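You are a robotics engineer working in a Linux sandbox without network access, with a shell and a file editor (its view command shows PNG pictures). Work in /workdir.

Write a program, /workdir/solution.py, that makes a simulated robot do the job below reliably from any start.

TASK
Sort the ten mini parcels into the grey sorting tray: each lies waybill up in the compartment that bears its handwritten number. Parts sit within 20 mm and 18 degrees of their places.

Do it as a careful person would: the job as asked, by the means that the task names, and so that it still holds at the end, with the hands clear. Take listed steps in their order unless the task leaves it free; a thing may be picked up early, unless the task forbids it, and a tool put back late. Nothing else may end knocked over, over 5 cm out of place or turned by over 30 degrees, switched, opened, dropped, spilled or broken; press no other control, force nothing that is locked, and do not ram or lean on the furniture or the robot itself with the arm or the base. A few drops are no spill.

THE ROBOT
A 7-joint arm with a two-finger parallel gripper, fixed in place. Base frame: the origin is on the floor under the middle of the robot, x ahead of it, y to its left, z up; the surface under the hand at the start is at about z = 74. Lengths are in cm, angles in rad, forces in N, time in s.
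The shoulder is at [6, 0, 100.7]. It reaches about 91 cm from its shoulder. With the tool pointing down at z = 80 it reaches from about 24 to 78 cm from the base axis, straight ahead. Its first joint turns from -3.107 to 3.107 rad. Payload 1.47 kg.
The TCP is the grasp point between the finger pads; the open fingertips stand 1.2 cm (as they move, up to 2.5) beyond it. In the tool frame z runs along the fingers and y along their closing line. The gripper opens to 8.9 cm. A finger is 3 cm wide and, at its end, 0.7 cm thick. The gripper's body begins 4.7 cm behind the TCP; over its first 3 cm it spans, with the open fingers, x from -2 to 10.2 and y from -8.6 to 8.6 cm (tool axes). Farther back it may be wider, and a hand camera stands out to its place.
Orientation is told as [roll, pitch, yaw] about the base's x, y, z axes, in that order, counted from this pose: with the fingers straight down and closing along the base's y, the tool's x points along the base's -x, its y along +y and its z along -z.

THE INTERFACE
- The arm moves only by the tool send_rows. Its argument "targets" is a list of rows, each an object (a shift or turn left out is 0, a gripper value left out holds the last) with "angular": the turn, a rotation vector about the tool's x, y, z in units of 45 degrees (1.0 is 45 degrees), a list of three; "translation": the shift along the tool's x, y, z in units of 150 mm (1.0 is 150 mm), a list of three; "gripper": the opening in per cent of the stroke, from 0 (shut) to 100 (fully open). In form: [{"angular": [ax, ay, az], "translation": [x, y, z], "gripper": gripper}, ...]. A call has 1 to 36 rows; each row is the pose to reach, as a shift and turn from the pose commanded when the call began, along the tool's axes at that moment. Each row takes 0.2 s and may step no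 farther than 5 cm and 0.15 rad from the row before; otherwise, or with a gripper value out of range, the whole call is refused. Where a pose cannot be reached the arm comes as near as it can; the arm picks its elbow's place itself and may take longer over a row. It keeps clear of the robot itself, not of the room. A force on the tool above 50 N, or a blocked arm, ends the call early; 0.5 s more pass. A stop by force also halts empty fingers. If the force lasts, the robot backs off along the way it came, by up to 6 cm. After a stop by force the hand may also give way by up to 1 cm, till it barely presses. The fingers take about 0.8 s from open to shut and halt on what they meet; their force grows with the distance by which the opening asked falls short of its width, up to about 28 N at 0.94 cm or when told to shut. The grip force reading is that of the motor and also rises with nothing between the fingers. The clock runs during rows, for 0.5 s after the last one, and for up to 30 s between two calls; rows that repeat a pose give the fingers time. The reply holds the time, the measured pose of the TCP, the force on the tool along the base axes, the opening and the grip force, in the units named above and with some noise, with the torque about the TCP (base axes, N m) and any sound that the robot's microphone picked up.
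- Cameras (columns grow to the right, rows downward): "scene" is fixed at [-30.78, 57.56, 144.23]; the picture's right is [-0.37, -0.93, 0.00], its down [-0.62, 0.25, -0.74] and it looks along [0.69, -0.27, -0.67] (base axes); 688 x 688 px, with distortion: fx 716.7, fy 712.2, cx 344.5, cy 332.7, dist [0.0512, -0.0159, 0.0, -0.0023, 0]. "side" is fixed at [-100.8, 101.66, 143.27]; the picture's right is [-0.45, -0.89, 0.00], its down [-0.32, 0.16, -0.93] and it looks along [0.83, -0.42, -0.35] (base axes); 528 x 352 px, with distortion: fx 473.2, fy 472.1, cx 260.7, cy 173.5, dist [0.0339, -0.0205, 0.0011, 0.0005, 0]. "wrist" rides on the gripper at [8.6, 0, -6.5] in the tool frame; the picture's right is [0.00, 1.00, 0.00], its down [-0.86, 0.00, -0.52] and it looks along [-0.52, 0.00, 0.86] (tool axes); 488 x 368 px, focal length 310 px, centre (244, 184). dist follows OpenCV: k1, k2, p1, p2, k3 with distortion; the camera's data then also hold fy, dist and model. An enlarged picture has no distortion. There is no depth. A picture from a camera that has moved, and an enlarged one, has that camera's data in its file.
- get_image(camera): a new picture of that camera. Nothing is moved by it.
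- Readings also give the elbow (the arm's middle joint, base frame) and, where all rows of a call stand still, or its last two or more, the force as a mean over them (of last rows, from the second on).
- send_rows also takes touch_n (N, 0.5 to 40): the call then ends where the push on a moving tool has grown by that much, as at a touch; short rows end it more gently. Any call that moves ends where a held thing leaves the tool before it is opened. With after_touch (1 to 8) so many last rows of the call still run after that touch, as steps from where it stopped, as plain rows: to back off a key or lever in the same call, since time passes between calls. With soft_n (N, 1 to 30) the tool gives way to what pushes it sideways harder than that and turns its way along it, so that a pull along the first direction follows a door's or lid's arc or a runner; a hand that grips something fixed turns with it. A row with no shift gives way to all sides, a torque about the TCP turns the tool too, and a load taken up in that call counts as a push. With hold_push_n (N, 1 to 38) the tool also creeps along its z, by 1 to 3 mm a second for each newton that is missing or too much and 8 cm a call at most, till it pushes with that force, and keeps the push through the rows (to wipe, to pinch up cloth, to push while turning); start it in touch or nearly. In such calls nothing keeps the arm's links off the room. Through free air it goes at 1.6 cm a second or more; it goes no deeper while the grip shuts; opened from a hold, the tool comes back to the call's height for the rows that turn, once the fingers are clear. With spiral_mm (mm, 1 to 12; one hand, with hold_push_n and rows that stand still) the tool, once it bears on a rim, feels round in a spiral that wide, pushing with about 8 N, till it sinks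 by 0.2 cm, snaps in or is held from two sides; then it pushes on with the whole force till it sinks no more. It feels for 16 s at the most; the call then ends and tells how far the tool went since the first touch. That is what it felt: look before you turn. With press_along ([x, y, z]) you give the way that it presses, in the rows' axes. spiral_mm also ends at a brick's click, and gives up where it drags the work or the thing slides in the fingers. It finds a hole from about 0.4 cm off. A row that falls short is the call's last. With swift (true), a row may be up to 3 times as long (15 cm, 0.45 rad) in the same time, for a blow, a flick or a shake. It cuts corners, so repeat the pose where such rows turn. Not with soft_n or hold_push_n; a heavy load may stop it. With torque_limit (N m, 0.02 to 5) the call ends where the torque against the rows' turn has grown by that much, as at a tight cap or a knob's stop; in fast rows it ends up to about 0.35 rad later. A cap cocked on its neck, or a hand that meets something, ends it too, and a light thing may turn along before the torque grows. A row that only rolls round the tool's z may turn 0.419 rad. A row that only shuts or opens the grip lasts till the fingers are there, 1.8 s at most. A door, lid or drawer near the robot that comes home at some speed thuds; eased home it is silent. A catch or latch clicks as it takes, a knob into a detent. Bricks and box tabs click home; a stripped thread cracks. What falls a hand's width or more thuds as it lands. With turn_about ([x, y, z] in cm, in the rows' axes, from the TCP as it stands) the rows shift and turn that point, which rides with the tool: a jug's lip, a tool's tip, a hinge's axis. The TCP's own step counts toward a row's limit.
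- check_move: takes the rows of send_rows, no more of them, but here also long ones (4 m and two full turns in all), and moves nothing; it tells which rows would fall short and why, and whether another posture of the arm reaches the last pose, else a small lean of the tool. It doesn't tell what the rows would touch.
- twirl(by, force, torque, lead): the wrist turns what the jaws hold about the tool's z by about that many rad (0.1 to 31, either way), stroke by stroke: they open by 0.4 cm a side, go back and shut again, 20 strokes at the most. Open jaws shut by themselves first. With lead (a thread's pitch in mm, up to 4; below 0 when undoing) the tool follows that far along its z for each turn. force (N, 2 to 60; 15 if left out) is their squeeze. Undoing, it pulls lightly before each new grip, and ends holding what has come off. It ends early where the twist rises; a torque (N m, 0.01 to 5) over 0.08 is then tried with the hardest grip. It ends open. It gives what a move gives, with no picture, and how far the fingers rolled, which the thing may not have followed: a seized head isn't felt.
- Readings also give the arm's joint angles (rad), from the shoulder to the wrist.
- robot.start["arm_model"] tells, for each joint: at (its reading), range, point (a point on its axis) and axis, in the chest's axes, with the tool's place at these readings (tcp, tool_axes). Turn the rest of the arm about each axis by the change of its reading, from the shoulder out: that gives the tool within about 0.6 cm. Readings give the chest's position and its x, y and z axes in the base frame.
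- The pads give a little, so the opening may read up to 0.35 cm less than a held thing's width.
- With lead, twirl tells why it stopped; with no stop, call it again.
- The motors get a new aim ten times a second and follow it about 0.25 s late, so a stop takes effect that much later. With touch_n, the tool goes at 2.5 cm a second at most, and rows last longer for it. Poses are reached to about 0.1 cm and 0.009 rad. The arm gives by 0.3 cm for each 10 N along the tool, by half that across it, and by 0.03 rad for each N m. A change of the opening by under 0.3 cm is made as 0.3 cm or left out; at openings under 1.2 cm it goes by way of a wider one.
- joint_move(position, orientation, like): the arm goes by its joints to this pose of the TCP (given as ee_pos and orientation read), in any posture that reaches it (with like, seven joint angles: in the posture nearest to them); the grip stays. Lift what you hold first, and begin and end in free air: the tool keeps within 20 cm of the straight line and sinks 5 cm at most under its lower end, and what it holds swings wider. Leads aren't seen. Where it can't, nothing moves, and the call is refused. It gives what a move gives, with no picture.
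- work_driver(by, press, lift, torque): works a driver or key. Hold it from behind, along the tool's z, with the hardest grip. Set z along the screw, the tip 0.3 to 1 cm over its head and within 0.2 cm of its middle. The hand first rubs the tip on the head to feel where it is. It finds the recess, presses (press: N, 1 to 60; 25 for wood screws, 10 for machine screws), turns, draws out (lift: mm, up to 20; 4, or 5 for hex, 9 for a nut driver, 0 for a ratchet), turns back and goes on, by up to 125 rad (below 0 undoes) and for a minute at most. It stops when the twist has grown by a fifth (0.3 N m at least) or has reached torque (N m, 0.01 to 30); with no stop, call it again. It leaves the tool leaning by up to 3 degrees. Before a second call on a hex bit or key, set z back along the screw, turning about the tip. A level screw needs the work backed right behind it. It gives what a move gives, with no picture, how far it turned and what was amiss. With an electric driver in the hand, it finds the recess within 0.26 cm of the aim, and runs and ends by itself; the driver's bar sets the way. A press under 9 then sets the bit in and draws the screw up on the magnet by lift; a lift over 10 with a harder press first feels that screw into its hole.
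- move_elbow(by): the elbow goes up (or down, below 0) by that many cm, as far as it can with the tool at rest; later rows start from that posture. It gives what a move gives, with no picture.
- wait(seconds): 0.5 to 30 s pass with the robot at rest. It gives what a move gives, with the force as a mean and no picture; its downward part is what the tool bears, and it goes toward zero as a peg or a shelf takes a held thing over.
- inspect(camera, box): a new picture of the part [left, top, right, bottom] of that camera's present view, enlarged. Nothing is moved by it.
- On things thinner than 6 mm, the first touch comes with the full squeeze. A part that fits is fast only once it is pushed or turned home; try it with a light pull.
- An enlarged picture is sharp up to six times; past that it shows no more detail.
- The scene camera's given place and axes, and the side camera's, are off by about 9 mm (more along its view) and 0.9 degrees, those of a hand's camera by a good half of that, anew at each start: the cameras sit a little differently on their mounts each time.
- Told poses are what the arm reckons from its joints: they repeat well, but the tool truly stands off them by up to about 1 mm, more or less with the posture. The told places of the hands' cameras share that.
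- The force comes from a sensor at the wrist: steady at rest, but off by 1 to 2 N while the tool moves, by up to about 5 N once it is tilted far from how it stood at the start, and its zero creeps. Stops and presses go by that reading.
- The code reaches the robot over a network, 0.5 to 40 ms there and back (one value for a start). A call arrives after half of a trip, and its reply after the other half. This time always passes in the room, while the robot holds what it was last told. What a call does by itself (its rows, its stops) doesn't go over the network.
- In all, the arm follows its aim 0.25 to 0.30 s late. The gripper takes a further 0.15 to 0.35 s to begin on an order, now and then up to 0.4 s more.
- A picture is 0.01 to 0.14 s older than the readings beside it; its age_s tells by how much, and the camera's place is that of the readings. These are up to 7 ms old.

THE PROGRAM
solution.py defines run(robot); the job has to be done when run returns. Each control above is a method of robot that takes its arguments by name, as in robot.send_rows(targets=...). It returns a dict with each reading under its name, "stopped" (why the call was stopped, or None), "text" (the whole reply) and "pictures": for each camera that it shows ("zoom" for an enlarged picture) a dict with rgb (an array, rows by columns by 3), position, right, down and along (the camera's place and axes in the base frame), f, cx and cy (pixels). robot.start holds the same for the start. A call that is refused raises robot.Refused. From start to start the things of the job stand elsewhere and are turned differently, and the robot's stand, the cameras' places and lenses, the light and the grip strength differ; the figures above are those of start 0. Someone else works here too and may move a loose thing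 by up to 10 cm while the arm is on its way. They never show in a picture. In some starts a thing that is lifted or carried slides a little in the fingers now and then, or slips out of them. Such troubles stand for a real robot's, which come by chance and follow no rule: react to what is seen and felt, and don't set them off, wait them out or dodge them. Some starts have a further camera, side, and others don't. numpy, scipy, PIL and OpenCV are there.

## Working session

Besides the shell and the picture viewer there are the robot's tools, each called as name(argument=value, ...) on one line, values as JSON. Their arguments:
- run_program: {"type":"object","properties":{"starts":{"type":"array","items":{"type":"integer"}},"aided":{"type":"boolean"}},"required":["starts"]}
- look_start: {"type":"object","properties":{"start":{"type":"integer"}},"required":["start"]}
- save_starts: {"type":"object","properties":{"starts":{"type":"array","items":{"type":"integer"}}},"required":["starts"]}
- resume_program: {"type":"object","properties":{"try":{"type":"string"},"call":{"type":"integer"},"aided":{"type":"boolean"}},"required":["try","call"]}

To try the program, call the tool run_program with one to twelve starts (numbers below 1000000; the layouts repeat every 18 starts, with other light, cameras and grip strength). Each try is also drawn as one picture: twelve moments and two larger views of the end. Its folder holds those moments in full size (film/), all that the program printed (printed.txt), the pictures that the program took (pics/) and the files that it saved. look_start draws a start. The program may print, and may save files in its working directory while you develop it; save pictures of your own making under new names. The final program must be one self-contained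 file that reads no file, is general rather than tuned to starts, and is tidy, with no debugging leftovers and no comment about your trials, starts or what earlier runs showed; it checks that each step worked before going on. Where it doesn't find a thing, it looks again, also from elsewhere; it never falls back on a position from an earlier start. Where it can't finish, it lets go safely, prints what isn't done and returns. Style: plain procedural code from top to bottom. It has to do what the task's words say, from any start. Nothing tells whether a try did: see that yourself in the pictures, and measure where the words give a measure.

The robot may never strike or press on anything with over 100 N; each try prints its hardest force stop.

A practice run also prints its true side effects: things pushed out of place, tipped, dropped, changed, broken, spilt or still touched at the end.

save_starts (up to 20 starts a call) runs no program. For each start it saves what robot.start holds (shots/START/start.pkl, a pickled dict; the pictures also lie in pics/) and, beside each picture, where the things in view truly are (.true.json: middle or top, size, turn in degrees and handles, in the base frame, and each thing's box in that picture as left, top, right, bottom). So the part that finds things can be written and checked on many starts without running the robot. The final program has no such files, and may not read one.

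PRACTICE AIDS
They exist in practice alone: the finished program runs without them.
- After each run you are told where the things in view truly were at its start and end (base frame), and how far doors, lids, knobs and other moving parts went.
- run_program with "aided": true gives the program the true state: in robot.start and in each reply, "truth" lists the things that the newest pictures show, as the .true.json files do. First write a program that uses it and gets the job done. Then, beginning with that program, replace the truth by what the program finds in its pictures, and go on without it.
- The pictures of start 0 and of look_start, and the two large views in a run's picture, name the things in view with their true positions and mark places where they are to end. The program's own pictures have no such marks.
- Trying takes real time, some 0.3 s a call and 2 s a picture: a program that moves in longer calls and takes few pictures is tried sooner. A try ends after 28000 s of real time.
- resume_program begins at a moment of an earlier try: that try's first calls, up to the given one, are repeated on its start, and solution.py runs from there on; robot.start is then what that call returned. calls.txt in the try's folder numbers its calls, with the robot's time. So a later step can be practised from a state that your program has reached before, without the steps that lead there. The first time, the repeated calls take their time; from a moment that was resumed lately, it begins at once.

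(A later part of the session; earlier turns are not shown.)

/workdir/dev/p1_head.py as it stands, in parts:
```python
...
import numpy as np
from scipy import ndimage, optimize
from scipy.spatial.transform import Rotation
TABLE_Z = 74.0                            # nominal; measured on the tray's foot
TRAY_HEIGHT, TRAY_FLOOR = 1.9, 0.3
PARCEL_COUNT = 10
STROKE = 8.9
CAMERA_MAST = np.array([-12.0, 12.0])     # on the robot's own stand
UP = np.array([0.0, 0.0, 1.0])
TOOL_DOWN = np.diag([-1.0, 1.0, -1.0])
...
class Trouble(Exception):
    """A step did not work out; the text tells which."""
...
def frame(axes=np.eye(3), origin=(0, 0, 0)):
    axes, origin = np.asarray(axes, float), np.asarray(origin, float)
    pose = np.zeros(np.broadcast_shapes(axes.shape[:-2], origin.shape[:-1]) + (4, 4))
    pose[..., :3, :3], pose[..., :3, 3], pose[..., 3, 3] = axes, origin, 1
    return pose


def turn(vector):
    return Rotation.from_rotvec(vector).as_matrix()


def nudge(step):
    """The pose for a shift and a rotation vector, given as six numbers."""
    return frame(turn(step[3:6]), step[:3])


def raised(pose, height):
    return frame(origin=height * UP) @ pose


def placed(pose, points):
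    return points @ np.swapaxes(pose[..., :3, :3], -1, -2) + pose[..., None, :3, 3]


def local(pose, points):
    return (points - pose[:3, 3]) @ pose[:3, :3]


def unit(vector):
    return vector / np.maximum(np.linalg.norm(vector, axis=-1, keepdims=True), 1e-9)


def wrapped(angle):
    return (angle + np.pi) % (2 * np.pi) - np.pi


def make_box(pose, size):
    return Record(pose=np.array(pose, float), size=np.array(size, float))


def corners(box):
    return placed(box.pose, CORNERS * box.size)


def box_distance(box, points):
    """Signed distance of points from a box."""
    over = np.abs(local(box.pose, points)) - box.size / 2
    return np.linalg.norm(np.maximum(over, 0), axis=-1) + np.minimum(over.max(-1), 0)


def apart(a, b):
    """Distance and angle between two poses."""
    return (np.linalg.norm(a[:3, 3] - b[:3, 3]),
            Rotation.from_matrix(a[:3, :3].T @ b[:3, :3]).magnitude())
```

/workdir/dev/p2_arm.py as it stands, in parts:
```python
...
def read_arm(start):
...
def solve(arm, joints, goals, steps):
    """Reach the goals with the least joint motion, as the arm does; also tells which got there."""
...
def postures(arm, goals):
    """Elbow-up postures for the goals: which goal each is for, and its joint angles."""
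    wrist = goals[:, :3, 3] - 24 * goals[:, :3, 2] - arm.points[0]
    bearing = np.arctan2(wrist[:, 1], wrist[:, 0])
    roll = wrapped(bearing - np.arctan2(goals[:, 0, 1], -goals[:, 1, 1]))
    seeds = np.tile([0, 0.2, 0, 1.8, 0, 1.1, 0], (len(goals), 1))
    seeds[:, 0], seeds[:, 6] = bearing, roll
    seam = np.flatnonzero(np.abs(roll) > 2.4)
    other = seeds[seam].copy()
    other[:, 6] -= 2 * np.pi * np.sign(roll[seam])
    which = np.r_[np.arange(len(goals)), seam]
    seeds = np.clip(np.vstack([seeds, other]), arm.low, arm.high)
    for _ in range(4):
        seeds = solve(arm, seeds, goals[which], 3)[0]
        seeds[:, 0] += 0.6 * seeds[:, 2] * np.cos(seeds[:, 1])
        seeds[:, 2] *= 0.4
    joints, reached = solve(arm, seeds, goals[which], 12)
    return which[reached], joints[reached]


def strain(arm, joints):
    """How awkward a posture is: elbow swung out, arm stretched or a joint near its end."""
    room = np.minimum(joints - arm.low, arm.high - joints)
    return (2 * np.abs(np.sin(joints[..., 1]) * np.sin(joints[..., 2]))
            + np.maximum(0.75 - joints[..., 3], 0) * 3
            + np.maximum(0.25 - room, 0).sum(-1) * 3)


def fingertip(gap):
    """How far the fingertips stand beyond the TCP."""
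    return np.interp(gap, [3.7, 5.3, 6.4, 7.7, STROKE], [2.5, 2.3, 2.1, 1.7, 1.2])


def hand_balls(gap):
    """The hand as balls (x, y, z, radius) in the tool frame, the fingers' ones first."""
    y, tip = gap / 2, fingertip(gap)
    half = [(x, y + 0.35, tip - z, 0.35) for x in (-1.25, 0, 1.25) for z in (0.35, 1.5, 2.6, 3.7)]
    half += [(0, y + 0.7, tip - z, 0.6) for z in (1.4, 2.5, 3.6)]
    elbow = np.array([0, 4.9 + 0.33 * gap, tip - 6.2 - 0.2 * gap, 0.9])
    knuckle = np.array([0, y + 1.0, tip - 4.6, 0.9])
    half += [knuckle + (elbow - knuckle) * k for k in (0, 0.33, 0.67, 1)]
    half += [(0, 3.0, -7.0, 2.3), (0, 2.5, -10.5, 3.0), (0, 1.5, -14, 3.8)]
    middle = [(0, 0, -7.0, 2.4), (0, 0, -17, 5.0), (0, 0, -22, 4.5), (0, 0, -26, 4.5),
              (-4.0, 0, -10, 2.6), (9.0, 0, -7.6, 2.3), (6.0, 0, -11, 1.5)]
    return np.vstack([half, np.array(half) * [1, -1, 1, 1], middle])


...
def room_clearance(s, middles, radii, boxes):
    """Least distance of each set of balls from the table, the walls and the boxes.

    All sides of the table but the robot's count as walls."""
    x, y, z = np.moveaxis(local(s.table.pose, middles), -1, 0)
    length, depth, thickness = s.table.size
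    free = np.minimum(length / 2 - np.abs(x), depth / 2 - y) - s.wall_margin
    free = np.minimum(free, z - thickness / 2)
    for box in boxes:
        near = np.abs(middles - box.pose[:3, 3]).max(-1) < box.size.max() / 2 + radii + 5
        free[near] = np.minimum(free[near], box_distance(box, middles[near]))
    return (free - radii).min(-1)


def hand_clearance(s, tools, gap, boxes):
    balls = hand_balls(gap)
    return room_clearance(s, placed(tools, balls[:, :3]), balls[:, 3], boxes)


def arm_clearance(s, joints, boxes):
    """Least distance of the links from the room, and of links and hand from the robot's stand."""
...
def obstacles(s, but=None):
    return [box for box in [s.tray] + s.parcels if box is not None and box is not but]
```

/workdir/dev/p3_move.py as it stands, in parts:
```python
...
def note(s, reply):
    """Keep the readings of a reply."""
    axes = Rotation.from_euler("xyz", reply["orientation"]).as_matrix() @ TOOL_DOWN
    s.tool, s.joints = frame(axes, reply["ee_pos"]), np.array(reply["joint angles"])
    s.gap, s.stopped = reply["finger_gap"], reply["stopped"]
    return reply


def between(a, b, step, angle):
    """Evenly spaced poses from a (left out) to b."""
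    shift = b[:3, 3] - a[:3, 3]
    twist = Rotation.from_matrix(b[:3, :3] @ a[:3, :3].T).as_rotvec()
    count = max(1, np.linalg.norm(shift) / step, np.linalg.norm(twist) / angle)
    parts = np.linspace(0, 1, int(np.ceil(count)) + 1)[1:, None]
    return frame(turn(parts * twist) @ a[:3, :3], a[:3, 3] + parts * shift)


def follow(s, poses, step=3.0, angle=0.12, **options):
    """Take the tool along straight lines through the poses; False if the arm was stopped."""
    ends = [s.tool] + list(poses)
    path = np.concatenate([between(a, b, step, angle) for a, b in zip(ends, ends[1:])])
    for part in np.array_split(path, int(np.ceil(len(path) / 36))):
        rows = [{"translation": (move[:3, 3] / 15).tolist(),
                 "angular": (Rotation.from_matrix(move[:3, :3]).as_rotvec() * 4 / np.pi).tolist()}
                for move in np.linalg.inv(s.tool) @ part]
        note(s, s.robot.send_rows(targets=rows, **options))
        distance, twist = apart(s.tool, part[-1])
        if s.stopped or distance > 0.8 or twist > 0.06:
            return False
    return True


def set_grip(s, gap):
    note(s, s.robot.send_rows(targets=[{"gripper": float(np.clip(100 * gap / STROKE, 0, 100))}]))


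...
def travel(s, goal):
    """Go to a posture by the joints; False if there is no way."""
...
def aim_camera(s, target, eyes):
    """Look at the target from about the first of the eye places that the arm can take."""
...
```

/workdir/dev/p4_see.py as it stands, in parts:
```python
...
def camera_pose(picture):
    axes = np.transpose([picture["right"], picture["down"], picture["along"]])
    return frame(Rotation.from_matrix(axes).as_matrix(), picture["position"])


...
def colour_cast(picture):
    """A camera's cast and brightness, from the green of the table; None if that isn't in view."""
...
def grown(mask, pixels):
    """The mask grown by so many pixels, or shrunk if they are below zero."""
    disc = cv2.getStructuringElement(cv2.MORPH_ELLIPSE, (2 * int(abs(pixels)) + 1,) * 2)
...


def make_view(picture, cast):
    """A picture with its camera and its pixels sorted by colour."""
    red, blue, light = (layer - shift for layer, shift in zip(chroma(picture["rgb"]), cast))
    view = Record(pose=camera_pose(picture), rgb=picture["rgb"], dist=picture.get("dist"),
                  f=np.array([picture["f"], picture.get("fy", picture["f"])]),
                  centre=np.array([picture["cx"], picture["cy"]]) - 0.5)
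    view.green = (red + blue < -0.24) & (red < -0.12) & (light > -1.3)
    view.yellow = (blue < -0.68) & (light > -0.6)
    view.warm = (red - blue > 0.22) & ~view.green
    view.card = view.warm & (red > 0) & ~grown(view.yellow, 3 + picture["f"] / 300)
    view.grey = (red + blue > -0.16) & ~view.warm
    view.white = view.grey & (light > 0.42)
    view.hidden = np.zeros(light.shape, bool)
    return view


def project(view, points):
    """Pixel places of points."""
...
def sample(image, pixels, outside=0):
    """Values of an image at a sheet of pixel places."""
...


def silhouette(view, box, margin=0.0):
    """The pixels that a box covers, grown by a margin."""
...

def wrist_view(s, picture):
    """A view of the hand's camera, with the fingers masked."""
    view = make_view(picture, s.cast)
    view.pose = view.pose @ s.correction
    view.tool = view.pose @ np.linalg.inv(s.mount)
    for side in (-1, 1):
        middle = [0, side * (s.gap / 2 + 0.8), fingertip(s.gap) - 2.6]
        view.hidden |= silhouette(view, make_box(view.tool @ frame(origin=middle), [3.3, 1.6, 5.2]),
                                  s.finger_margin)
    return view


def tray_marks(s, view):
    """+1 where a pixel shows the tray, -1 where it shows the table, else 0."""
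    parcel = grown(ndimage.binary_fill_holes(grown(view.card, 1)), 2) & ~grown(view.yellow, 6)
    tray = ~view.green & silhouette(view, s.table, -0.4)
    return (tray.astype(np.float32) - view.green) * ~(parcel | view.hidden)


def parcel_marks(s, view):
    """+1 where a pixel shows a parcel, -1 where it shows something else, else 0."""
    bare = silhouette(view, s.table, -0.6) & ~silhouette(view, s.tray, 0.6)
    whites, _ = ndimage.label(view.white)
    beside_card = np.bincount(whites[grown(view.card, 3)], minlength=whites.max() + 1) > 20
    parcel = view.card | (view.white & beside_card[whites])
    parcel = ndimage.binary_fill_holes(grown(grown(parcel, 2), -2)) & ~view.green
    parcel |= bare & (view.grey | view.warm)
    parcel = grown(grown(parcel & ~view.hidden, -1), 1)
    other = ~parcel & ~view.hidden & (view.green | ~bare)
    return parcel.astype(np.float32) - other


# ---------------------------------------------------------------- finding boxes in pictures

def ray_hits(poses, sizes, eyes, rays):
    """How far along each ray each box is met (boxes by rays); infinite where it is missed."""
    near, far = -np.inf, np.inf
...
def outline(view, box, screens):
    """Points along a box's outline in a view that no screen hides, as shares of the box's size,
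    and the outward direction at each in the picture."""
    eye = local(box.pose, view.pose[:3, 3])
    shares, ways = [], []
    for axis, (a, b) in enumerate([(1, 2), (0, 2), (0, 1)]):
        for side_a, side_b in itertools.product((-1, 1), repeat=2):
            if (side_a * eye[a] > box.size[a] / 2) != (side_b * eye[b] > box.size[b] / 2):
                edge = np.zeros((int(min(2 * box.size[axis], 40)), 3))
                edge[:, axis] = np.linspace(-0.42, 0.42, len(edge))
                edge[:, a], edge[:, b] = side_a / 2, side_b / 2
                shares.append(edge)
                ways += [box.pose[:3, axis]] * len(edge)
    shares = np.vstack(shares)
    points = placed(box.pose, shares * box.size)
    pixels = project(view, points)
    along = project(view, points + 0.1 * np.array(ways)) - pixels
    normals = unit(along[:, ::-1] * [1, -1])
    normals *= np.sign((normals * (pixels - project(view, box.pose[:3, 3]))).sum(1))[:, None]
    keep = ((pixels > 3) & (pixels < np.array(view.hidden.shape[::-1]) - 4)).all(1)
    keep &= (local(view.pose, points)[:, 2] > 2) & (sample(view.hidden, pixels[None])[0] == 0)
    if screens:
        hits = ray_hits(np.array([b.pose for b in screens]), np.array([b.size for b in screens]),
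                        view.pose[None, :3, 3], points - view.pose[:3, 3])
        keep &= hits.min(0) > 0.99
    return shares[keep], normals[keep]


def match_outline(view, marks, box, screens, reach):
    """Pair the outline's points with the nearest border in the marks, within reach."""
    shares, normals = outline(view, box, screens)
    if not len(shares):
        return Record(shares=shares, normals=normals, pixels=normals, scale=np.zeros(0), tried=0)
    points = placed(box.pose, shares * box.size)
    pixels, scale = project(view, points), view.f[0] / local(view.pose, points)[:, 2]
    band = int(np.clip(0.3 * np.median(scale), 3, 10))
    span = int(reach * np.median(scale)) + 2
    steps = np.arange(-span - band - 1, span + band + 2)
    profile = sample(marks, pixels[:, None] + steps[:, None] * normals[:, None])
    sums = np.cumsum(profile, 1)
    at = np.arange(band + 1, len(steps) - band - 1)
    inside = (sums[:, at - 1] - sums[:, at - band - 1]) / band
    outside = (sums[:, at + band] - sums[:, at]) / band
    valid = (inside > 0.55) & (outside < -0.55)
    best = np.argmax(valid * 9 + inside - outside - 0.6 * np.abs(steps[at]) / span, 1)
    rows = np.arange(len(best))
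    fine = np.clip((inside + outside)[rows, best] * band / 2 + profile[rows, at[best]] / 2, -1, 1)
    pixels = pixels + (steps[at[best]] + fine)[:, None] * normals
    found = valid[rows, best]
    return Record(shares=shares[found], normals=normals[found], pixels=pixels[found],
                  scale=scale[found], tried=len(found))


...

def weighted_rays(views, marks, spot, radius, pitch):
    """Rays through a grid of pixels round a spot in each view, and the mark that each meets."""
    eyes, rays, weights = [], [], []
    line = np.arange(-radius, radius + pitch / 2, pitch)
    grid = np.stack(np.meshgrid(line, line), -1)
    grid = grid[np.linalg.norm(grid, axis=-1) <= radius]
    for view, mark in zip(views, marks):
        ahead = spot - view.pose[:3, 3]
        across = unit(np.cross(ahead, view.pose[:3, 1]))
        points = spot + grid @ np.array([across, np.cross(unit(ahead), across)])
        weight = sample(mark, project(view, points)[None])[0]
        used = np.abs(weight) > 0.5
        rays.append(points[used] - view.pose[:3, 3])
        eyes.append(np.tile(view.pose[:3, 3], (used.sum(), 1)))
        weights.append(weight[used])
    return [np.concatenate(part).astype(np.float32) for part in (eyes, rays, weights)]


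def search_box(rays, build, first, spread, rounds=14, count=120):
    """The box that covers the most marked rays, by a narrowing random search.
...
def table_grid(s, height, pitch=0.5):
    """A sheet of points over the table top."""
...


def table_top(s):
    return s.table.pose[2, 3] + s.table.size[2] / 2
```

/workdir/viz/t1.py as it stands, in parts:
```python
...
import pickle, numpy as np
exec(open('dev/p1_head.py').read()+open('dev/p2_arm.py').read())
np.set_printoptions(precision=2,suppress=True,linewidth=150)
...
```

```bash
cd /workdir; python3 - <<'EOF'
import re
def sub(path,a,b,cnt=1):
    t=open(path).read(); assert a in t,(path,a); open(path,'w').write(t.replace(a,b) if cnt==0 else t.replace(a,b,cnt))
sub('dev/p1_head.py','''TRAY_HEIGHT, TRAY_FLOOR = 1.9, 0.3
PARCEL_COUNT = 10
''','''TRAY_SIZE = np.array([36.3, 24.1, 1.9])
TRAY_SHEET = 0.3                          # thickness of its floor and walls
COLUMNS, ROWS = 5, 2
PARCEL_COUNT = 10
SMALLEST, LARGEST = np.array([8.2, 4.5, 3.0]), np.array([11.2, 6.0, 5.1])
ROUNDING = 0.15                           # a parcel's edges lie this far inside its faces
''')
sub('dev/p1_head.py','from scipy import ndimage, optimize','from scipy import interpolate, ndimage, optimize')
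sub('dev/p1_head.py','''def box_distance(box, points):''','''def half_height(poses, size):
    """How far boxes in these poses reach below their middles."""
    return (np.abs(poses[..., 2, :3]) * size).sum(-1) / 2


def box_distance(box, points):''')
sub('dev/p2_arm.py','''(-4.0, 0, -10, 2.6), (9.0, 0, -7.6, 2.3), (6.0, 0, -11, 1.5)]''','''(-3.9, 0, -9.2, 2.2), (-3.9, 0, -11, 2.2), (8.8, 0, -7.4, 2.5), (6.0, 0, -11, 1.5)]''')
sub('dev/p2_arm.py','''    joints, reached = solve(arm, seeds, goals[which], 12)
''','''    joints, reached = solve(arm, seeds, goals[which], 12)
    reached &= strain(arm, joints) < 2.5
''')
sub('dev/p2_arm.py','''            + np.maximum(0.75 - joints[..., 3], 0) * 3
''','''            + np.maximum(0.8 - joints[..., 3], 0) * 10
''')
sub('dev/p2_arm.py','''    wrist = goals[:, :3, 3] - 24''','''    if not len(goals):
        return np.zeros(0, int), np.zeros((0, 7))
    wrist = goals[:, :3, 3] - 24''')
sub('dev/p2_arm.py','''    free = np.minimum(free, z - thickness / 2)
    for box in boxes:
        near = np.abs(middles - box.pose[:3, 3]).max(-1) < box.size.max() / 2 + radii + 5
        free[near] = np.minimum(free[near], box_distance(box, middles[near]))
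''','''    free = np.minimum(free, z - thickness / 2)
    for box in boxes:
        low, high = corners(box).min(0) - 3, corners(box).max(0) + 3
        near = middles[..., 2] - radii < high[2]
        for k in range(2):
            near &= (middles[..., k] + radii > low[k]) & (middles[..., k] - radii < high[k])
        free[near] = np.minimum(free[near], box_distance(box, middles[near]))
''')
sub('dev/p2_arm.py','''    return (free - radii).min(-1)
''','''    return np.minimum((free - radii).min(-1), 3.0)
''')
sub('dev/p2_arm.py','''Least distance of each set of balls from the table, the walls and the boxes.''','''Least distance, up to 3, of each set of balls from the table, the walls and the boxes.''')
t=open('dev/p3_move.py').read()
a=t.index('def between('); b=t.index('        rows = [{"translation"')
t=t[:a]+'''def follow(s, poses, step=3.0, angle=0.12, **options):
    """Take the tool along straight lines through the poses; False if the arm was stopped."""
    knots = np.array([s.tool, *poses])
    shifts = np.diff(knots[:, :3, 3], axis=0)
    twists = Rotation.from_matrix(knots[1:, :3, :3] @ knots[:-1, :3, :3].transpose(0, 2, 1)).as_rotvec()
    spans = np.maximum(np.linalg.norm(shifts, axis=1) / step, np.linalg.norm(twists, axis=1) / angle)
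    clock = np.r_[0, np.cumsum(spans + 1e-6)]
    places = np.interp(np.linspace(0, clock[-1], int(clock[-1]) + 2)[1:], clock, np.arange(len(knots)))
    leg = np.minimum(places.astype(int), len(spans) - 1)
    share = (places - leg)[:, None]
    path = frame(turn(share * twists[leg]) @ knots[leg, :3, :3], knots[leg, :3, 3] + share * shifts[leg])
    for part in np.array_split(path, int(np.ceil(len(path) / 36))):
'''+t[b:]
open('dev/p3_move.py','w').write(t)

# ---- seeing
t=open('dev/p4_see.py').read()
a=t.index('def wrist_view('); b=t.index('def tray_marks(')
t=t[:a]+'''def wrist_view(s, picture):
    """A view of the hand's camera, with the fingers masked."""
    view = make_view(picture, s.cast)
    view.pose = view.pose @ s.correction
    view.tool = view.pose @ np.linalg.inv(s.mount)
    for side in (-1, 1):
        middle = [0, side * (s.gap / 2 + 0.8), fingertip(s.gap) - 2.6]
        finger = make_box(view.tool @ frame(origin=middle), [3.3, 1.6, 5.2])
        view.hidden |= silhouette(view, finger, 0.9) & view.dark
    view.hidden = grown(grown(grown(view.hidden, 2), -5), 7)
    return view


def snapshot(s):
    return wrist_view(s, s.robot.get_image(camera="wrist")["pictures"]["wrist"])


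def close_up(s, view, box):
    """An enlarged view of a box that the hand's camera has in view."""
    pixels, limit = project(view, corners(box)), np.array(view.hidden.shape[::-1])
    low = np.clip(pixels.min(0) - 8, 0, limit - 40)
    high = np.clip(pixels.max(0) + 8, low + 40, limit)
    reply = s.robot.inspect(camera="wrist", box=[int(v) for v in (*low, *high)])
    return wrist_view(s, reply["pictures"]["zoom"])


'''+t[b:]
t=t.replace('''    view.hidden = np.zeros(light.shape, bool)
''','''    view.dark = ~view.green & ~view.warm & (light < -0.5)
    view.hidden = np.zeros(light.shape, bool)
''')
a=t.index('def match_outline('); b=t.index('def weighted_rays(')
t=t[:a]+'''def match_outline(view, marks, box, screens, reach, band):
    """Pair points of a box's outline with the nearest border in the marks, within reach.

    The marks have to hold for a band on either side of the border."""
    points, normals = outline(view, box, screens)
    if not len(points):
        return Record(points=points, normals=normals, pixels=normals, scale=np.zeros(0), tried=0)
    pixels, scale = project(view, points), view.f[0] / local(view.pose, points)[:, 2]
    band, span = int(np.clip(band * np.median(scale), 2, 10)), int(reach * np.median(scale)) + 2
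    steps = np.arange(-span - band - 1, span + band + 2)
    profile = sample(marks, pixels[:, None] + steps[:, None] * normals[:, None])
    sums = np.cumsum(profile, 1)
    at = np.arange(band + 1, len(steps) - band - 1)
    inside = (sums[:, at - 1] - sums[:, at - band - 1]) / band
    outside = (sums[:, at + band] - sums[:, at]) / band
    valid = (inside > 0.55) & (outside < -0.55)
    best = np.argmax(valid * 9 + inside - outside - 0.6 * np.abs(steps[at]) / span, 1)
    rows = np.arange(len(best))
    fine = np.clip(((inside + outside)[rows, best] * band + profile[rows, at[best]]) / 2, -1, 1)
    pixels = pixels + (steps[at[best]] + fine)[:, None] * normals
    found = valid[rows, best]
    return Record(points=points[found], normals=normals[found], pixels=pixels[found],
                  scale=scale[found], tried=len(found))


def fit_box(box, sights, spread, screens=(), floor=None, axes=np.eye(3), reach=1.2):
    """Fit a box to outlines in pictures; tells the box and how much of the outlines was found.

    sights: (view, marks, part); part gives, for the box, the box whose outline the marks show.
    spread: how far the shift and turn (along the given axes) and the size may change and, with
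    six more numbers, the camera on its mount. With floor, the box rests at that height."""
    spread, anchor = np.array(spread, float), frame(axes, box.pose[:3, 3])
    state = np.zeros(len(spread))

    def changed(state):
        moved = make_box(anchor @ nudge(state) @ np.linalg.inv(anchor) @ box.pose, box.size + state[6:9])
        lens = nudge(state[9:]) if len(state) > 9 else np.eye(4)
        return moved, lens, [(Record(**{**vars(view), "pose": view.pose @ lens}), marks, part(moved))
                             for view, marks, part in sights]

    def misses(state):
        moved, _, seen = changed(state)
        gaps = [((project(view, placed(part.pose, pair.shares * part.size)) - pair.pixels)
                 * pair.normals).sum(1) / pair.scale for (view, _, part), pair in zip(seen, pairs)]
        lowest = moved.pose[2, 3] - half_height(moved.pose, moved.size)
        return np.concatenate(gaps + [[0 if floor is None else lowest - floor]])

    for span in np.geomspace(reach, 0.3, 6):
        pairs = []
        for view, marks, part in changed(state)[2]:
            pair = match_outline(view, marks, part, screens, span, 0.3 if part.size[2] > 0.1 else 0.12)
            pair.shares = local(part.pose, pair.points) / part.size
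            pairs.append(pair)
        miss = misses(state)
        slope = np.transpose([misses(state + 1e-4 * way) - miss for way in np.eye(len(state))]) / 1e-4
        for _ in range(3):
            weight = np.r_[1 / (1 + (miss[:-1] / (0.35 * span)) ** 2) / 0.25 ** 2, 1e4]
            state -= np.linalg.solve((slope.T * weight) @ slope + np.diag(spread ** -2),
                                     slope.T @ (weight * miss) + state / spread ** 2)
            miss = misses(state)
    moved, lens, _ = changed(state)
    good = int((np.abs(miss[:-1]) < 0.2).sum())
    return Record(box=moved, lens=lens, good=good, share=good / max(sum(p.tried for p in pairs), 1))


def whole(box):
    return box


def edges(parcel):
    return make_box(parcel.pose, parcel.size - 2 * ROUNDING)


'''+t[b:]
t=t.replace('''    """Points along a box's outline in a view that no screen hides, as shares of the box's size,
    and the outward direction at each in the picture."""''','''    """Points of a box's outline that no screen hides, and the way outward there in the picture."""''')
t=t.replace('''    shares = np.vstack(shares)
    points = placed(box.pose, shares * box.size)
    pixels = project(view, points)
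    along''','''    if not shares:
        return np.zeros((0, 3)), np.zeros((0, 2))
    points = placed(box.pose, np.vstack(shares) * box.size)
    pixels = project(view, points)
    along''').replace("return shares[keep], normals[keep]","return points[keep], normals[keep]")
t=t.replace("    shares, ways = [], []\n","    shares, ways = [], []\n").replace("if (side_a * eye[a] > box.size[a] / 2) != (side_b * eye[b] > box.size[b] / 2):","faces = side_a * eye[a] > box.size[a] / 2, side_b * eye[b] > box.size[b] / 2\n            if faces[0] != faces[1] and box.size[axis] > 1:")
t=t[:t.index('def table_top(')]
t=t.replace('''    return parcel.astype(np.float32) - other
''','''    return parcel.astype(np.float32) - other


def paper_marks(view):
    """+1 where a pixel may show a waybill, -1 where it shows cardboard, else 0."""
    return ((~view.warm & ~view.green).astype(np.float32) - view.warm) * ~view.hidden
''')
open('dev/p4_see.py','w').write(t)
EOF
cat > dev/p5_read.py <<'EOF'
# ---------------------------------------------------------------- reading numbers

# Ways to write each digit: strokes parted by "/", through points xy on a 10 x 10 grid, y down.
DIGIT_STROKES = {
    0: ["40 12 05 17 49 87 94 82 50 40"],
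    1: ["50 59", "22 50/50 59", "12 50/50 59/09 99"],
    2: ["02 20 60 82 65 09/09 99", "12 40 82 56 09/09 99"],
    3: ["11 40 71 73 44/44 85 87 59 08", "01 40 82 44/44 96 79 39 07", "10 80/80 44/44 85 87 59 08"],
    4: ["70 06/06 96/70 79", "30 06/06 96/72 79"],
    5: ["90 20/20 14/14 53 85 87 59 08", "80 10/10 04/04 43 86 69 39 07"],
    6: ["70 32 06 18 49 87 75 44 06", "81 50 12 05 18 49 88 85 53 05"],
    7: ["00 90/90 39", "00 90/90 54 39", "00 90/90 39/35 85"],
    8: ["44 12 20 70 82 54 06 29 79 96 44", "81 50 11 23 75 87 49 17 35 73 81"],
    9: ["29 67 93 81 50 12 24 55 93", "18 49 87 94 81 50 11 14 46 94", "81 40 02 34 82/80 69"],
}


def describe(ink):
    """The directions of a digit's borders, zone by zone, freed of its slant and size."""
    y, x = np.nonzero(ink)
    slant = np.clip(np.mean((x - x.mean()) * (y - y.mean())) / (y.var() + 1e-6), -0.6, 0.6)
    upright = x - slant * y
    high = np.ptp(y) + 1
    wide = max(np.ptp(upright) + 1, 0.5 * high)
    left = (upright.min() + upright.max() - wide) / 2
    rows, columns = np.mgrid[-6:46, -6:46] / 39
    down = y.min() + rows * high
    image = sample(ink, np.dstack([left + columns * wide + slant * down, down]))
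    dy, dx = np.gradient(ndimage.gaussian_filter(image, 1.3))
    angle, strength = np.arctan2(dy, dx), np.hypot(dx, dy)
    layers = [strength * np.maximum(1 - np.abs(wrapped(angle - k * np.pi / 4)) / (np.pi / 4), 0)
              for k in range(8)]
    return unit(np.sqrt(ndimage.gaussian_filter(layers, (0, 3.5, 3.5))[:, 6::8, 6::8]).ravel())


def digit_samples():
    """For each digit, descriptions of it written in many slightly different hands."""
    rng, samples = np.random.default_rng(0), [[] for _ in range(10)]
    for digit, forms in DIGIT_STROKES.items():
        for form, _ in itertools.product(forms, range(30)):
            ink, pen = np.zeros((110, 110), np.uint8), int(rng.integers(6, 12))
            shaken = np.stack(np.mgrid[:10, :10], -1) + ndimage.gaussian_filter(
                rng.normal(0, 2.0, (10, 10, 2)), (1.5, 1.5, 0))
            for stroke in form.split("/"):
                knots = np.array([shaken[int(x), int(y)] for x, y in stroke.split()])
                run = np.r_[0, np.cumsum(np.linalg.norm(np.diff(knots, axis=0), axis=1) ** 0.5)]
                line = interpolate.CubicSpline(run, knots)(np.linspace(0, run[-1], 50))
                cv2.polylines(ink, [(line * [4.4, 7.2] + [34, 22]).astype(np.int32)], False, 1, pen)
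            samples[digit].append(describe(ink))
    return [np.array(rows) for rows in samples]


def read_digits(s, ink):
    """How badly an upright two-digit number fits each of the numbers from 0 to 99."""
    y, x = np.nonzero(ink)
    blots, count = ndimage.label(ink)
    cuts = []
    for slant in np.linspace(-0.5, 0.3, 9):
        across = x - slant * y
        for share in np.linspace(0.22, 0.7, 25):
            offset = across - across.min() - share * np.ptp(across)
            cuts.append(((np.abs(offset) < 1).sum() + 3 * abs(share - 0.48), offset > 0))
    misfit, tried = np.full(100, 2.0), []
    for _, right in sorted(cuts, key=lambda cut: cut[0])[:40]:
        sides = ndimage.mean(right, blots[y, x], np.arange(1, count + 1))[blots[y, x] - 1]
        right = np.where(np.abs(sides - 0.5) > 0.38, sides > 0.5, right)
        if 0.15 < right.mean() < 0.85 and len(tried) < 4 and all((right != r).mean() > 0.04 for r in tried):
            tried.append(right)
            costs = []
            for side in (~right, right):
                digit = np.zeros(ink.shape, bool)
                digit[y[side], x[side]] = True
                description = describe(digit)
                costs.append([1 - (rows @ description).max() for rows in s.digits])
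            misfit = np.minimum(misfit, np.add.outer(*costs).ravel())
    return misfit


def face_sheet(pose, length, width, pitch):
    """Points of a face as seen from its z, with its x upward; the pose is that of its middle."""
    down, right = np.meshgrid(np.arange(-length / 2, length / 2, pitch),
                              np.arange(-width / 2, width / 2, pitch), indexing="ij")
    return placed(pose, np.dstack([-down, -right, 0 * down]))


def paper_and_ink(colour, grey):
    """The sheet of paper in an upright picture, from its colour, and the dark ink on it."""
    patches, count = ndimage.label(grown(colour, -2))
    if count == 0:
        return None, None
    largest = grown(patches == np.argmax(np.bincount(patches[patches > 0])), 2)
    paper = np.zeros(grey.shape, np.uint8)
    cv2.fillConvexPoly(paper, cv2.convexHull(cv2.findNonZero(largest.astype(np.uint8))), 1)
    bright = ndimage.gaussian_filter(ndimage.grey_closing(grey * paper, 25), 3)
    return paper > 0, grown(paper, -2) & (grey < 0.58 * bright)


def tall_writing(ink, least):
    """The ink in the band of rows that its blots taller than least take up, or None."""
    blots, _ = ndimage.label(ink)
    spans = [rows for rows, _ in ndimage.find_objects(blots)]
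    tall = [rows for rows in spans if rows.stop - rows.start > least]
    if not tall:
        return None
    top, bottom = min(rows.start for rows in tall), max(rows.stop for rows in tall)
    areas = np.bincount(blots.ravel())[1:]
    within = [top - 3 < (rows.start + rows.stop) / 2 < bottom + 3 and area > least ** 2 / 25
              for rows, area in zip(spans, areas)]
    return np.r_[False, within][blots]


def compartments(s):
    """The poses of the middles of the compartments' floors, with x along their length."""
    pitch = (TRAY_SIZE[:2] - TRAY_SHEET) / [COLUMNS, ROWS]
    places = [[(column - (COLUMNS - 1) / 2) * pitch[0], ((ROWS - 1) / 2 - row) * pitch[1],
               TRAY_SHEET - TRAY_SIZE[2] / 2] for row in range(ROWS) for column in range(COLUMNS)]
    return s.tray.pose @ frame(turn(np.pi / 2 * UP), places)


def read_labels(s, views):
    """The number in each compartment, or None if one can't be read."""
    misfits = []
    for floor in compartments(s):
        readings = []
        for view in sorted(views, key=lambda view: abs(unit(local(floor, view.pose[:3, 3]))[1])):
            pixels = project(view, face_sheet(floor, 8, 6.6, 0.05))
            if len(readings) < 3 and sample(view.hidden, pixels, 1).max() == 0:
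                yellow = grown(grown(sample(view.yellow, pixels) > 0.5, 6), -6)
                paper, ink = paper_and_ink(yellow, sample(view.rgb[..., 1], pixels))
                ink = None if paper is None else tall_writing(ink, 35)
                if ink is not None:
                    readings.append([read_digits(s, ink), read_digits(s, ink[::-1, ::-1])])
        if not readings:
            return None
        misfits.append(np.median(readings, 0))
    misfits = np.array(misfits)
    upright = misfits[:, np.argmin(misfits.min(2).sum(0))]
    numbers = optimize.linear_sum_assignment(upright)[1]
    return numbers.tolist() if upright[np.arange(len(numbers)), numbers].max() < 0.3 else None


def read_waybill(s, parcel, view):
    """Note where the waybill sits on the parcel's top and how well it fits each compartment."""
    pitch, top = 0.025, parcel.pose @ frame(origin=parcel.size[2] / 2 * UP)
    sheet = face_sheet(top, parcel.size[0], parcel.size[1] + 0.2, pitch)
    pixels = project(view, sheet)
    grey = sample(view.rgb[..., 1], pixels)
    colour = (sample(paper_marks(view), pixels) > 0) & (grey > 0.6 * np.percentile(grey, 85))
    paper, ink = paper_and_ink(grown(grown(colour, 2), -2), grey)
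    if paper is None or paper.mean() < 0.45:
        return False
    ink, half = grown(grown(ink, -2), 2), len(ink) // 2
    halves = [tall_writing(way[half:], 1.35 / pitch) for way in (ink, ink[::-1, ::-1])]
    misfits = [read_digits(s, way)[s.numbers] for way in halves if way is not None]
    if not misfits or np.min(misfits) > 0.35:
        return False
    parcel.misfit = min(misfits, key=np.min)
    middle, sides, angle = cv2.minAreaRect(local(top, sheet[paper])[:, :2].astype(np.float32))
    parcel.paper = make_box(frame(turn(np.radians(angle) * UP), [*middle, parcel.size[2] / 2]),
                            [*sides, 0.01])
    return True


def assign_numbers(s):
    """Give each parcel that has been read its compartment, no two the same."""
    read = [parcel for parcel in s.parcels if parcel.misfit is not None]
    if read:
        for k, place in zip(*optimize.linear_sum_assignment([parcel.misfit for parcel in read])):
            read[k].place = place


EOF
git rm -q --cached x 2>/dev/null; rm dev/p5_find.py
cat > dev/p6_find.py <<'EOF'
# ---------------------------------------------------------------- table and tray

def table_from(s, points, green):
    """The table as the rectangle round the green points, with its y away from the robot."""
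    patches, _ = ndimage.label(grown(grown(green, -2), 2))
    areas = np.bincount(patches[patches > 0], minlength=1)
    if areas.max() < 1500:
        return None
    top = points[areas[patches] > 0.1 * areas.max()]
    middle, sides, angle = cv2.minAreaRect(top[:, :2].astype(np.float32))
    angle = np.radians(angle) + (sides[0] < sides[1]) * np.pi / 2
    if turn(angle * UP)[:2, 1] @ (middle - s.arm.points[0, :2]) < 0:
        angle += np.pi
    return make_box(frame(turn(angle * UP), [*middle, s.floor - 1.2]), [max(sides), min(sides), 2.4])


def find_table(s, views):
    """The table, from where the views show its green; None if they don't."""
    line = np.arange(-120, 120, 0.5)
    points = np.stack(np.meshgrid(line, line, [s.floor], indexing="ij"), -1)[:, :, 0]
    votes = np.zeros(points.shape[:2])
    for view in views:
        ahead = local(view.pose, points)[..., 2] > 10
        marks = (view.green - 0.7 * view.grey) * ~view.hidden
        votes += ahead * sample(marks, project(view, points))
    return table_from(s, points, votes > 0.5)


def refit_table(s, views):
    """Measure the table's edges, which tell where the walls are."""
    sights = [(view, (view.green.astype(np.float32) - view.grey)
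               * ~(view.hidden | silhouette(view, s.tray, 0.3)), whole) for view in views]
    spread = [2, 2, 1, 1e-4, 1e-4, 0.05, 3, 3, 1e-3]
    table = find_table(s, views) or s.table
    s.table = fit_box(table, sights, spread, floor=s.floor - table.size[2], reach=2).box


def find_tray(s, views):
    """The tray, searched for all over the table; None if it isn't seen."""
    def build(rows):
        poses = frame(turn(rows[:, 2:] * UP), np.c_[rows[:, :2], 0 * rows[:, 0] + height])
        return poses, np.tile(TRAY_SIZE, (len(rows), 1)), 0

    height, rng = s.floor + TRAY_SIZE[2] / 2, np.random.default_rng(0)
    marks = [tray_marks(s, view) for view in views]
    rays = weighted_rays(views, marks, s.table.pose[:3, 3], s.table.size[0] / 2, 2.0)
    spots = placed(s.table.pose, rng.uniform(-0.3, 0.3, (300, 3)) * s.table.size * [1, 0.6, 0])
    first = np.c_[spots[:, :2], rng.uniform(0, np.pi, 300)]
    box, _ = search_box(rays, build, first, np.array([3, 3, 0.2]), 20, 60)
    if s.tray is not None and box.pose[:3, 0] @ s.tray.pose[:3, 0] < 0:
        box.pose = box.pose @ frame(turn(np.pi * UP))
    fit = refit_tray(box, views, marks)
    return fit.box if fit.good > 60 and fit.share > 0.3 else None


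def refit_tray(tray, views, marks, screens=()):
    sights = [(view, mark, whole) for view, mark in zip(views, marks)]
    return fit_box(tray, sights, [1, 1, 1e-3, 1e-4, 1e-4, 0.05] + [1e-3] * 3, screens, reach=1.8)


def calibrate(s, views):
    """Find how the hand's camera truly sits, and with it the tray and the table's height."""
    sights = [(view, tray_marks(s, view), whole) for view in views]
    spread = [1, 1, 0.3, 1e-4, 1e-4, 0.05, 0.1, 0.1, 1e-3] + [0.7] * 3 + [0.012] * 3
    fit = fit_box(make_box(s.tray.pose, TRAY_SIZE), sights, spread, reach=1.8)
    s.tray, s.correction, s.mount = fit.box, s.correction @ fit.lens, s.mount @ fit.lens
    s.floor = corners(s.tray)[:, 2].min()
    for view in views:
        view.pose = view.pose @ fit.lens
    return fit.good > 200 and fit.share > 0.5


def tray_walls(s):
    length, depth, height = TRAY_SIZE
    walls = [([x * (length - TRAY_SHEET), 0, 0], [TRAY_SHEET, depth, height])
             for x in np.linspace(-0.5, 0.5, COLUMNS + 1)]
    walls += [([0, y * (depth - TRAY_SHEET), 0], [length, TRAY_SHEET, height])
              for y in np.linspace(-0.5, 0.5, ROWS + 1)]
    return [make_box(s.tray.pose @ frame(origin=middle), size) for middle, size in walls]


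def tray_has_moved(s, view):
    """Whether a view shows table where the tray was, or a label across one of its walls."""
    area = (view.f[0] / (view.pose[2, 3] - s.floor)) ** 2
    table = grown(view.green & ~view.hidden & silhouette(view, s.tray, -0.4), -2)
    walls = np.any([silhouette(view, wall, -0.1) for wall in tray_walls(s)], 0)
    for parcel in s.parcels:
        walls &= ~silhouette(view, parcel, 1.0)
    return table.sum() > 4 * area or (grown(view.yellow, -1) & walls).sum() > 4 * area


# ---------------------------------------------------------------- parcels

def make_parcel(box):
    """A parcel with its axes sorted by size; which side bears the waybill is not known yet."""
    order = np.argsort(-box.size)
    axes = box.pose[:3, order]
    axes[:, 2] = np.cross(axes[:, 0], axes[:, 1])
    return Record(pose=frame(axes, box.pose[:3, 3]), size=box.size[order], paper=None,
                  misfit=None, place=None, failures=0)


def on_table(s, box):
    """Whether a box lies squarely on the table top."""
    return (np.abs(box.pose[2, :3]).max() > 0.995 and corners(box)[:, 2].min() < s.floor + 0.5
            and box_distance(s.tray, box.pose[:3, 3]) > 1.5)


def is_sorted(s, parcel):
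    """Whether a parcel lies flat, waybill up, on the floor of its own compartment."""
    if parcel.place is None:
        return False
    within = np.linalg.inv(compartments(s)[parcel.place]) @ parcel.pose
    return (np.abs(within[:2, 3]).max() < 1.7 and within[2, 3] - parcel.size[2] / 2 < 0.65
            and within[2, 2] > np.cos(0.12) and abs(within[0, 0]) > np.cos(0.25))


def parcel_sights(parcel, views, marks):
    """The outlines to fit a parcel to: its own and, once that is known, its waybill's."""
    def waybill(box):
        return make_box(box.pose @ parcel.paper.pose, parcel.paper.size)

    sights = [(view, mark, edges) for view, mark in zip(views, marks)]
    if parcel.paper is not None:
        sights += [(view, paper_marks(view), waybill) for view in views
                   if unit(local(parcel.pose, view.pose[:3, 3]))[2] > 0.5]
    return sights


def refit_parcel(s, parcel, views, marks, sizing=1e-3, reach=1.2):
    """Fit a parcel anew; sizing is how far its size may change."""
    screens = [box for box in s.parcels if box is not parcel] + tray_walls(s)
    start, spread, floor = make_box(parcel.pose, parcel.size), [1, 1, 0.6, 0.12, 0.12, 0.2], None
    if on_table(s, parcel):
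        start.pose, spread, floor = levelled(parcel.pose), [2, 2, 1, 1e-4, 1e-4, 0.3], s.floor
    return fit_box(start, parcel_sights(parcel, views, marks), spread + [sizing] * 3, screens, floor,
                   reach=reach)


def levelled(pose):
    """The pose turned the shortest way until one of its axes is upright."""
    axis = pose[:3, np.argmax(np.abs(pose[2, :3]))]
    across = np.cross(axis * np.sign(axis[2]), UP)
    return frame(turn(unit(across) * np.arcsin(np.linalg.norm(across))) @ pose[:3, :3], pose[:3, 3])


def is_gone(parcel, views, marks):
    """Whether a view shows background where a parcel is thought to be."""
    for view, mark in zip(views, marks):
        area = (view.f[0] / np.linalg.norm(parcel.pose[:3, 3] - view.pose[:3, 3])) ** 2
        inner = make_box(parcel.pose @ frame(), parcel.size - 1.0)
        inner.pose[2, 3] += 0.2
        background = grown(silhouette(view, inner) & (mark < 0) & ~view.dark, -2)
        if (background & (view.green | view.yellow)).sum() > 3 * area or background.sum() > 16 * area:
            return True
    return False


def unexplained(views, marks, boxes):
    """The marks without those that the boxes account for."""
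    left = []
    for view, mark in zip(views, marks):
        covered = np.zeros(mark.shape, bool)
        for box in boxes:
            covered |= silhouette(view, box, 0.15)
        left.append(mark * ~covered)
    return left


def strongest_spot(s, views, marks):
    """Where the marks most agree on a parcel, or None."""
    best, spot = 0.55, None
    for height in (2.0, 4.5, 7.0):
        points = table_grid(s, height)
        votes = np.array([sample(mark, project(view, points)) for view, mark in zip(views, marks)])
        score = np.minimum(np.maximum(votes, 0).sum(0), 3) * (votes.min(0) > -0.5)
        score = ndimage.gaussian_filter(score, 3) - 0.05 * height
        if score.max() > best:
            best, spot = score.max(), points[np.unravel_index(score.argmax(), score.shape)]
    return spot


def search_parcel(s, views, marks, spot):
    """The box that best explains the marks round a spot: resting on the table or, where that is
    clearly better, lying anyhow on other things."""
    rays = weighted_rays(views, marks, spot, 9, 0.7)
    worth = np.maximum(rays[2], 0).sum()
    rests = Rotation.from_euler("xy", [[0, 0], [90, 0], [0, 90]], degrees=True).as_matrix()
    others = [box for box in s.parcels if np.linalg.norm(box.pose[:3, 3] - spot) < 16]
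    probes = np.array(list(itertools.product(np.linspace(-0.4, 0.4, 5), (-0.35, 0.35), (-0.35, 0.35))))

    def build(rows):
        """A row holds x, y, heading, which face is down, the size, two tilts and a height."""
        sizes = np.clip(rows[:, 4:7], SMALLEST, LARGEST)
        axes = turn(rows[:, 2:3] * UP) @ turn(rows[:, 7:] * [1, 1, 0]) @ rests[rows[:, 3].astype(int)]
        poses = frame(axes, np.c_[rows[:, :2], half_height(axes, sizes) + s.floor + np.abs(rows[:, 9])])
        inner = placed(poses, probes * sizes[:, None])
        overlap = sum((box_distance(box, inner) < 0).mean(1) for box in others)
        return poses, sizes - ROUNDING, overlap * worth

    rng = np.random.default_rng(1)
    first = np.zeros((900, 10))
    first[:, :2], first[:, 2] = spot[:2] + rng.normal(0, 1.3, (900, 2)), rng.uniform(0, np.pi, 900)
    first[:, 3], first[:, 4:7] = np.arange(900) % 3, (SMALLEST + LARGEST) / 2
    spread = np.array([0.8, 0.8, 0.15, 0, 0.6, 0.4, 0.5, 0, 0, 0])
    box, score = max((search_box(rays, build, first[k::3], spread, 12, 80) for k in range(3)),
                     key=lambda found: found[1])
    if any(box_distance(other, corners(box)).min() < 0.7 for other in others + [s.tray]):
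        first[:, 7:] = rng.normal(0, [0.3, 0.25, 1.8], (900, 3))
        spread[7:] = 0.15, 0.12, 0.6
        loose, loose_score = max((search_box(rays, build, first[k::3], spread, 22, 150) for k in range(3)),
                                 key=lambda found: found[1])
        if loose_score > score + 0.03 * worth:
            box = loose
    return make_box(box.pose, box.size + ROUNDING)


def update_parcels(s, views):
    """Forget the parcels that the views show to be gone, and add those that they newly show."""
    marks = [parcel_marks(s, view) for view in views]
    s.parcels = [parcel for parcel in s.parcels if not is_gone(parcel, views, marks)]
    blanks = []
    while len(s.parcels) < PARCEL_COUNT and len(blanks) < 3:
        left = unexplained(views, marks, s.parcels + blanks)
        spot = strongest_spot(s, views, left)
        if spot is None:
            break
        fit = refit_parcel(s, make_parcel(search_parcel(s, views, left, spot)), views, marks, 0.4, 0.8)
        if fit.good > 20 and fit.share > 0.25:
            s.parcels.append(make_parcel(fit.box))
        else:
            blanks.append(make_box(frame(origin=spot), [5, 5, 4]))
    return marks


def turn_z_to_waybill(parcel, views):
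    """Choose a parcel's axes so that z leaves the waybill: the face that shows paper or, failing
    that, the broadest one not seen to be bare. Tells whether paper was seen."""
    best = None
    for quarter in range(4):
        pose = parcel.pose @ frame(turn([quarter * np.pi / 2, 0, 0]))
        size = parcel.size[[0, 2, 1]] if quarter % 2 else parcel.size
        sheet = face_sheet(pose @ frame(origin=size[2] / 2 * UP), 0.6 * size[0], 0.6 * size[1], 0.2)
        marks = [sample(paper_marks(view), project(view, sheet)) for view in views
                 if unit(view.pose[:3, 3] - sheet.mean((0, 1))) @ pose[:3, 2] > 0.25]
        paper = min((mark.mean() for mark in marks if np.abs(mark).mean() > 0.6), default=0)
        score = 3 * (paper > 0.5) - 3 * (paper < -0.3) + size[1] - size[2]
        if best is None or score > best[0]:
            best = score, pose, size, paper > 0.5
    _, parcel.pose, parcel.size, seen = best
    return seen


EOF
cat > dev/p7_plan.py <<'EOF'
# ---------------------------------------------------------------- planning a pick and a place

HOVER = 9.0                               # the hand starts and ends a grasp this far back


def backed(tools, distance):
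    return tools @ frame(origin=-distance * UP)


def tilt_cost(upward):
    """The cost of a tool's lean from the vertical, from the upward part of its z."""
    lean = np.arccos(np.clip(-upward, -1, 1))
    return np.where(lean < 1.12, 0.8 * lean + lean ** 2, np.inf)


def grasp_poses(size, pose, axis, sign, lean, roll, offset, depth):
    """Tool poses that close along an axis of a parcel. The tool leans about that axis and rolls
    about its own x; it aims offset along the parcel, with the fingertips depth into it."""
    y = sign[:, None] * pose[:3, axis]
    z = unit(y[:, 2:] * y - UP)
    axes = np.stack([np.cross(y, z), y, z], 2) @ turn(lean[:, None] * [0, 1, 0])
    aim, back = offset[:, None] * [1.0, 0, 0], -axes[:, :, 2] @ pose[:3, :3]
    entry = ((size / 2 - np.sign(back) * aim) / (np.abs(back) + 1e-9)).min(1)
    pads = frame(axes, placed(pose, aim + back * (entry - depth / 2)[:, None]))
    tip = (depth / 2 - fingertip(size[axis]))[:, None] * UP
    return pads @ frame(turn(roll[:, None] * [1, 0, 0])) @ frame(origin=tip), pads @ frame(origin=tip)


def grasp_options(s, parcel, leans):
    """The grasps of a parcel that are clear of everything and within reach."""
    boxes, options = obstacles(s), []
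    grid = np.array(list(itertools.product((-1, 1), np.radians(leans), np.radians([0, -5, 5, -10, 10, -16, 16, -23, 23]),
                                           (0, -1.2, 1.2, -2.4, 2.4), (3.4, 2.4, 1.8, 1.3))))
    sign, lean, roll, offset, depth = grid.T
    for axis, (spare, extra) in itertools.product((1, 2), ((2.2, 0), (3.3, 0.3), (1.0, 1.0))):
        if abs(parcel.pose[2, axis]) > 0.72:
            continue
        opening = min(parcel.size[axis] + spare, STROKE)
        tools, squared = grasp_poses(parcel.size, parcel.pose, axis, sign, lean, roll, offset, depth)
        room = hand_clearance(s, tools, opening, boxes)
        cost = (extra + 0.3 * np.abs(offset) - 0.25 * depth + 8 * np.abs(roll) + tilt_cost(tools[:, 2, 2])
                - np.minimum(room, 0.7))
        good = np.flatnonzero((room > 0.2) & np.isfinite(cost))
        for gap, distance in ((opening, 3), (opening, HOVER), (parcel.size[axis], 0)):
            others = boxes if distance else obstacles(s, parcel)
            good = good[hand_clearance(s, backed(tools[good], distance), gap, others) > 0.2]
        which, joints = postures(s.arm, tools[good])
        if not len(which):
            continue
        which = good[which]
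        hover, reached = solve(s.arm, joints, backed(tools[which], HOVER), 5)
        reached &= (strain(s.arm, hover) < 2.5) & (arm_clearance(s, joints, boxes) > 1.5)
        reached &= arm_clearance(s, hover, boxes) > 1.5
        holds = np.linalg.inv(squared) @ parcel.pose
        total = cost[which] + strain(s.arm, joints)
        options += [Record(tool=tools[k], joints=joints[n], hover=hover[n], hold=holds[k], cost=total[n],
                           width=parcel.size[axis], opening=opening,
                           kind=(axis, sign[k], lean[k], depth[k], joints[n, 6] > 0))
                    for n, k in enumerate(which) if reached[n]]
    cheapest = {}
    for option in sorted(options, key=lambda option: option.cost):
        cheapest.setdefault(option.kind, option)
    return list(cheapest.values())


def tray_goals(s, parcel):
    """Poses in which to let a parcel go in its compartment: flat, or tipped about a long edge
    to keep the hand off a wall."""
    floor, (_, width, height) = compartments(s)[parcel.place], parcel.size
    slack = max(((TRAY_SIZE[0] - TRAY_SHEET) / COLUMNS - TRAY_SHEET - width) / 2 - 0.3, 0)
    goals = []
    for way, roll, shift, lift in itertools.product((0, np.pi), np.radians([0, 7, -7, 12, -12, 17, -17, 21, -21, 25, -25]),
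                                                    (0, -0.5, 0.5, -1, 1), (0, 0.4, 0.9)):
        edge = np.array([0, -np.sign(roll) * width / 2, 0])
        pose = (floor @ frame(turn([roll, 0, 0]), edge + [0, shift * min(slack, 0.6), lift])
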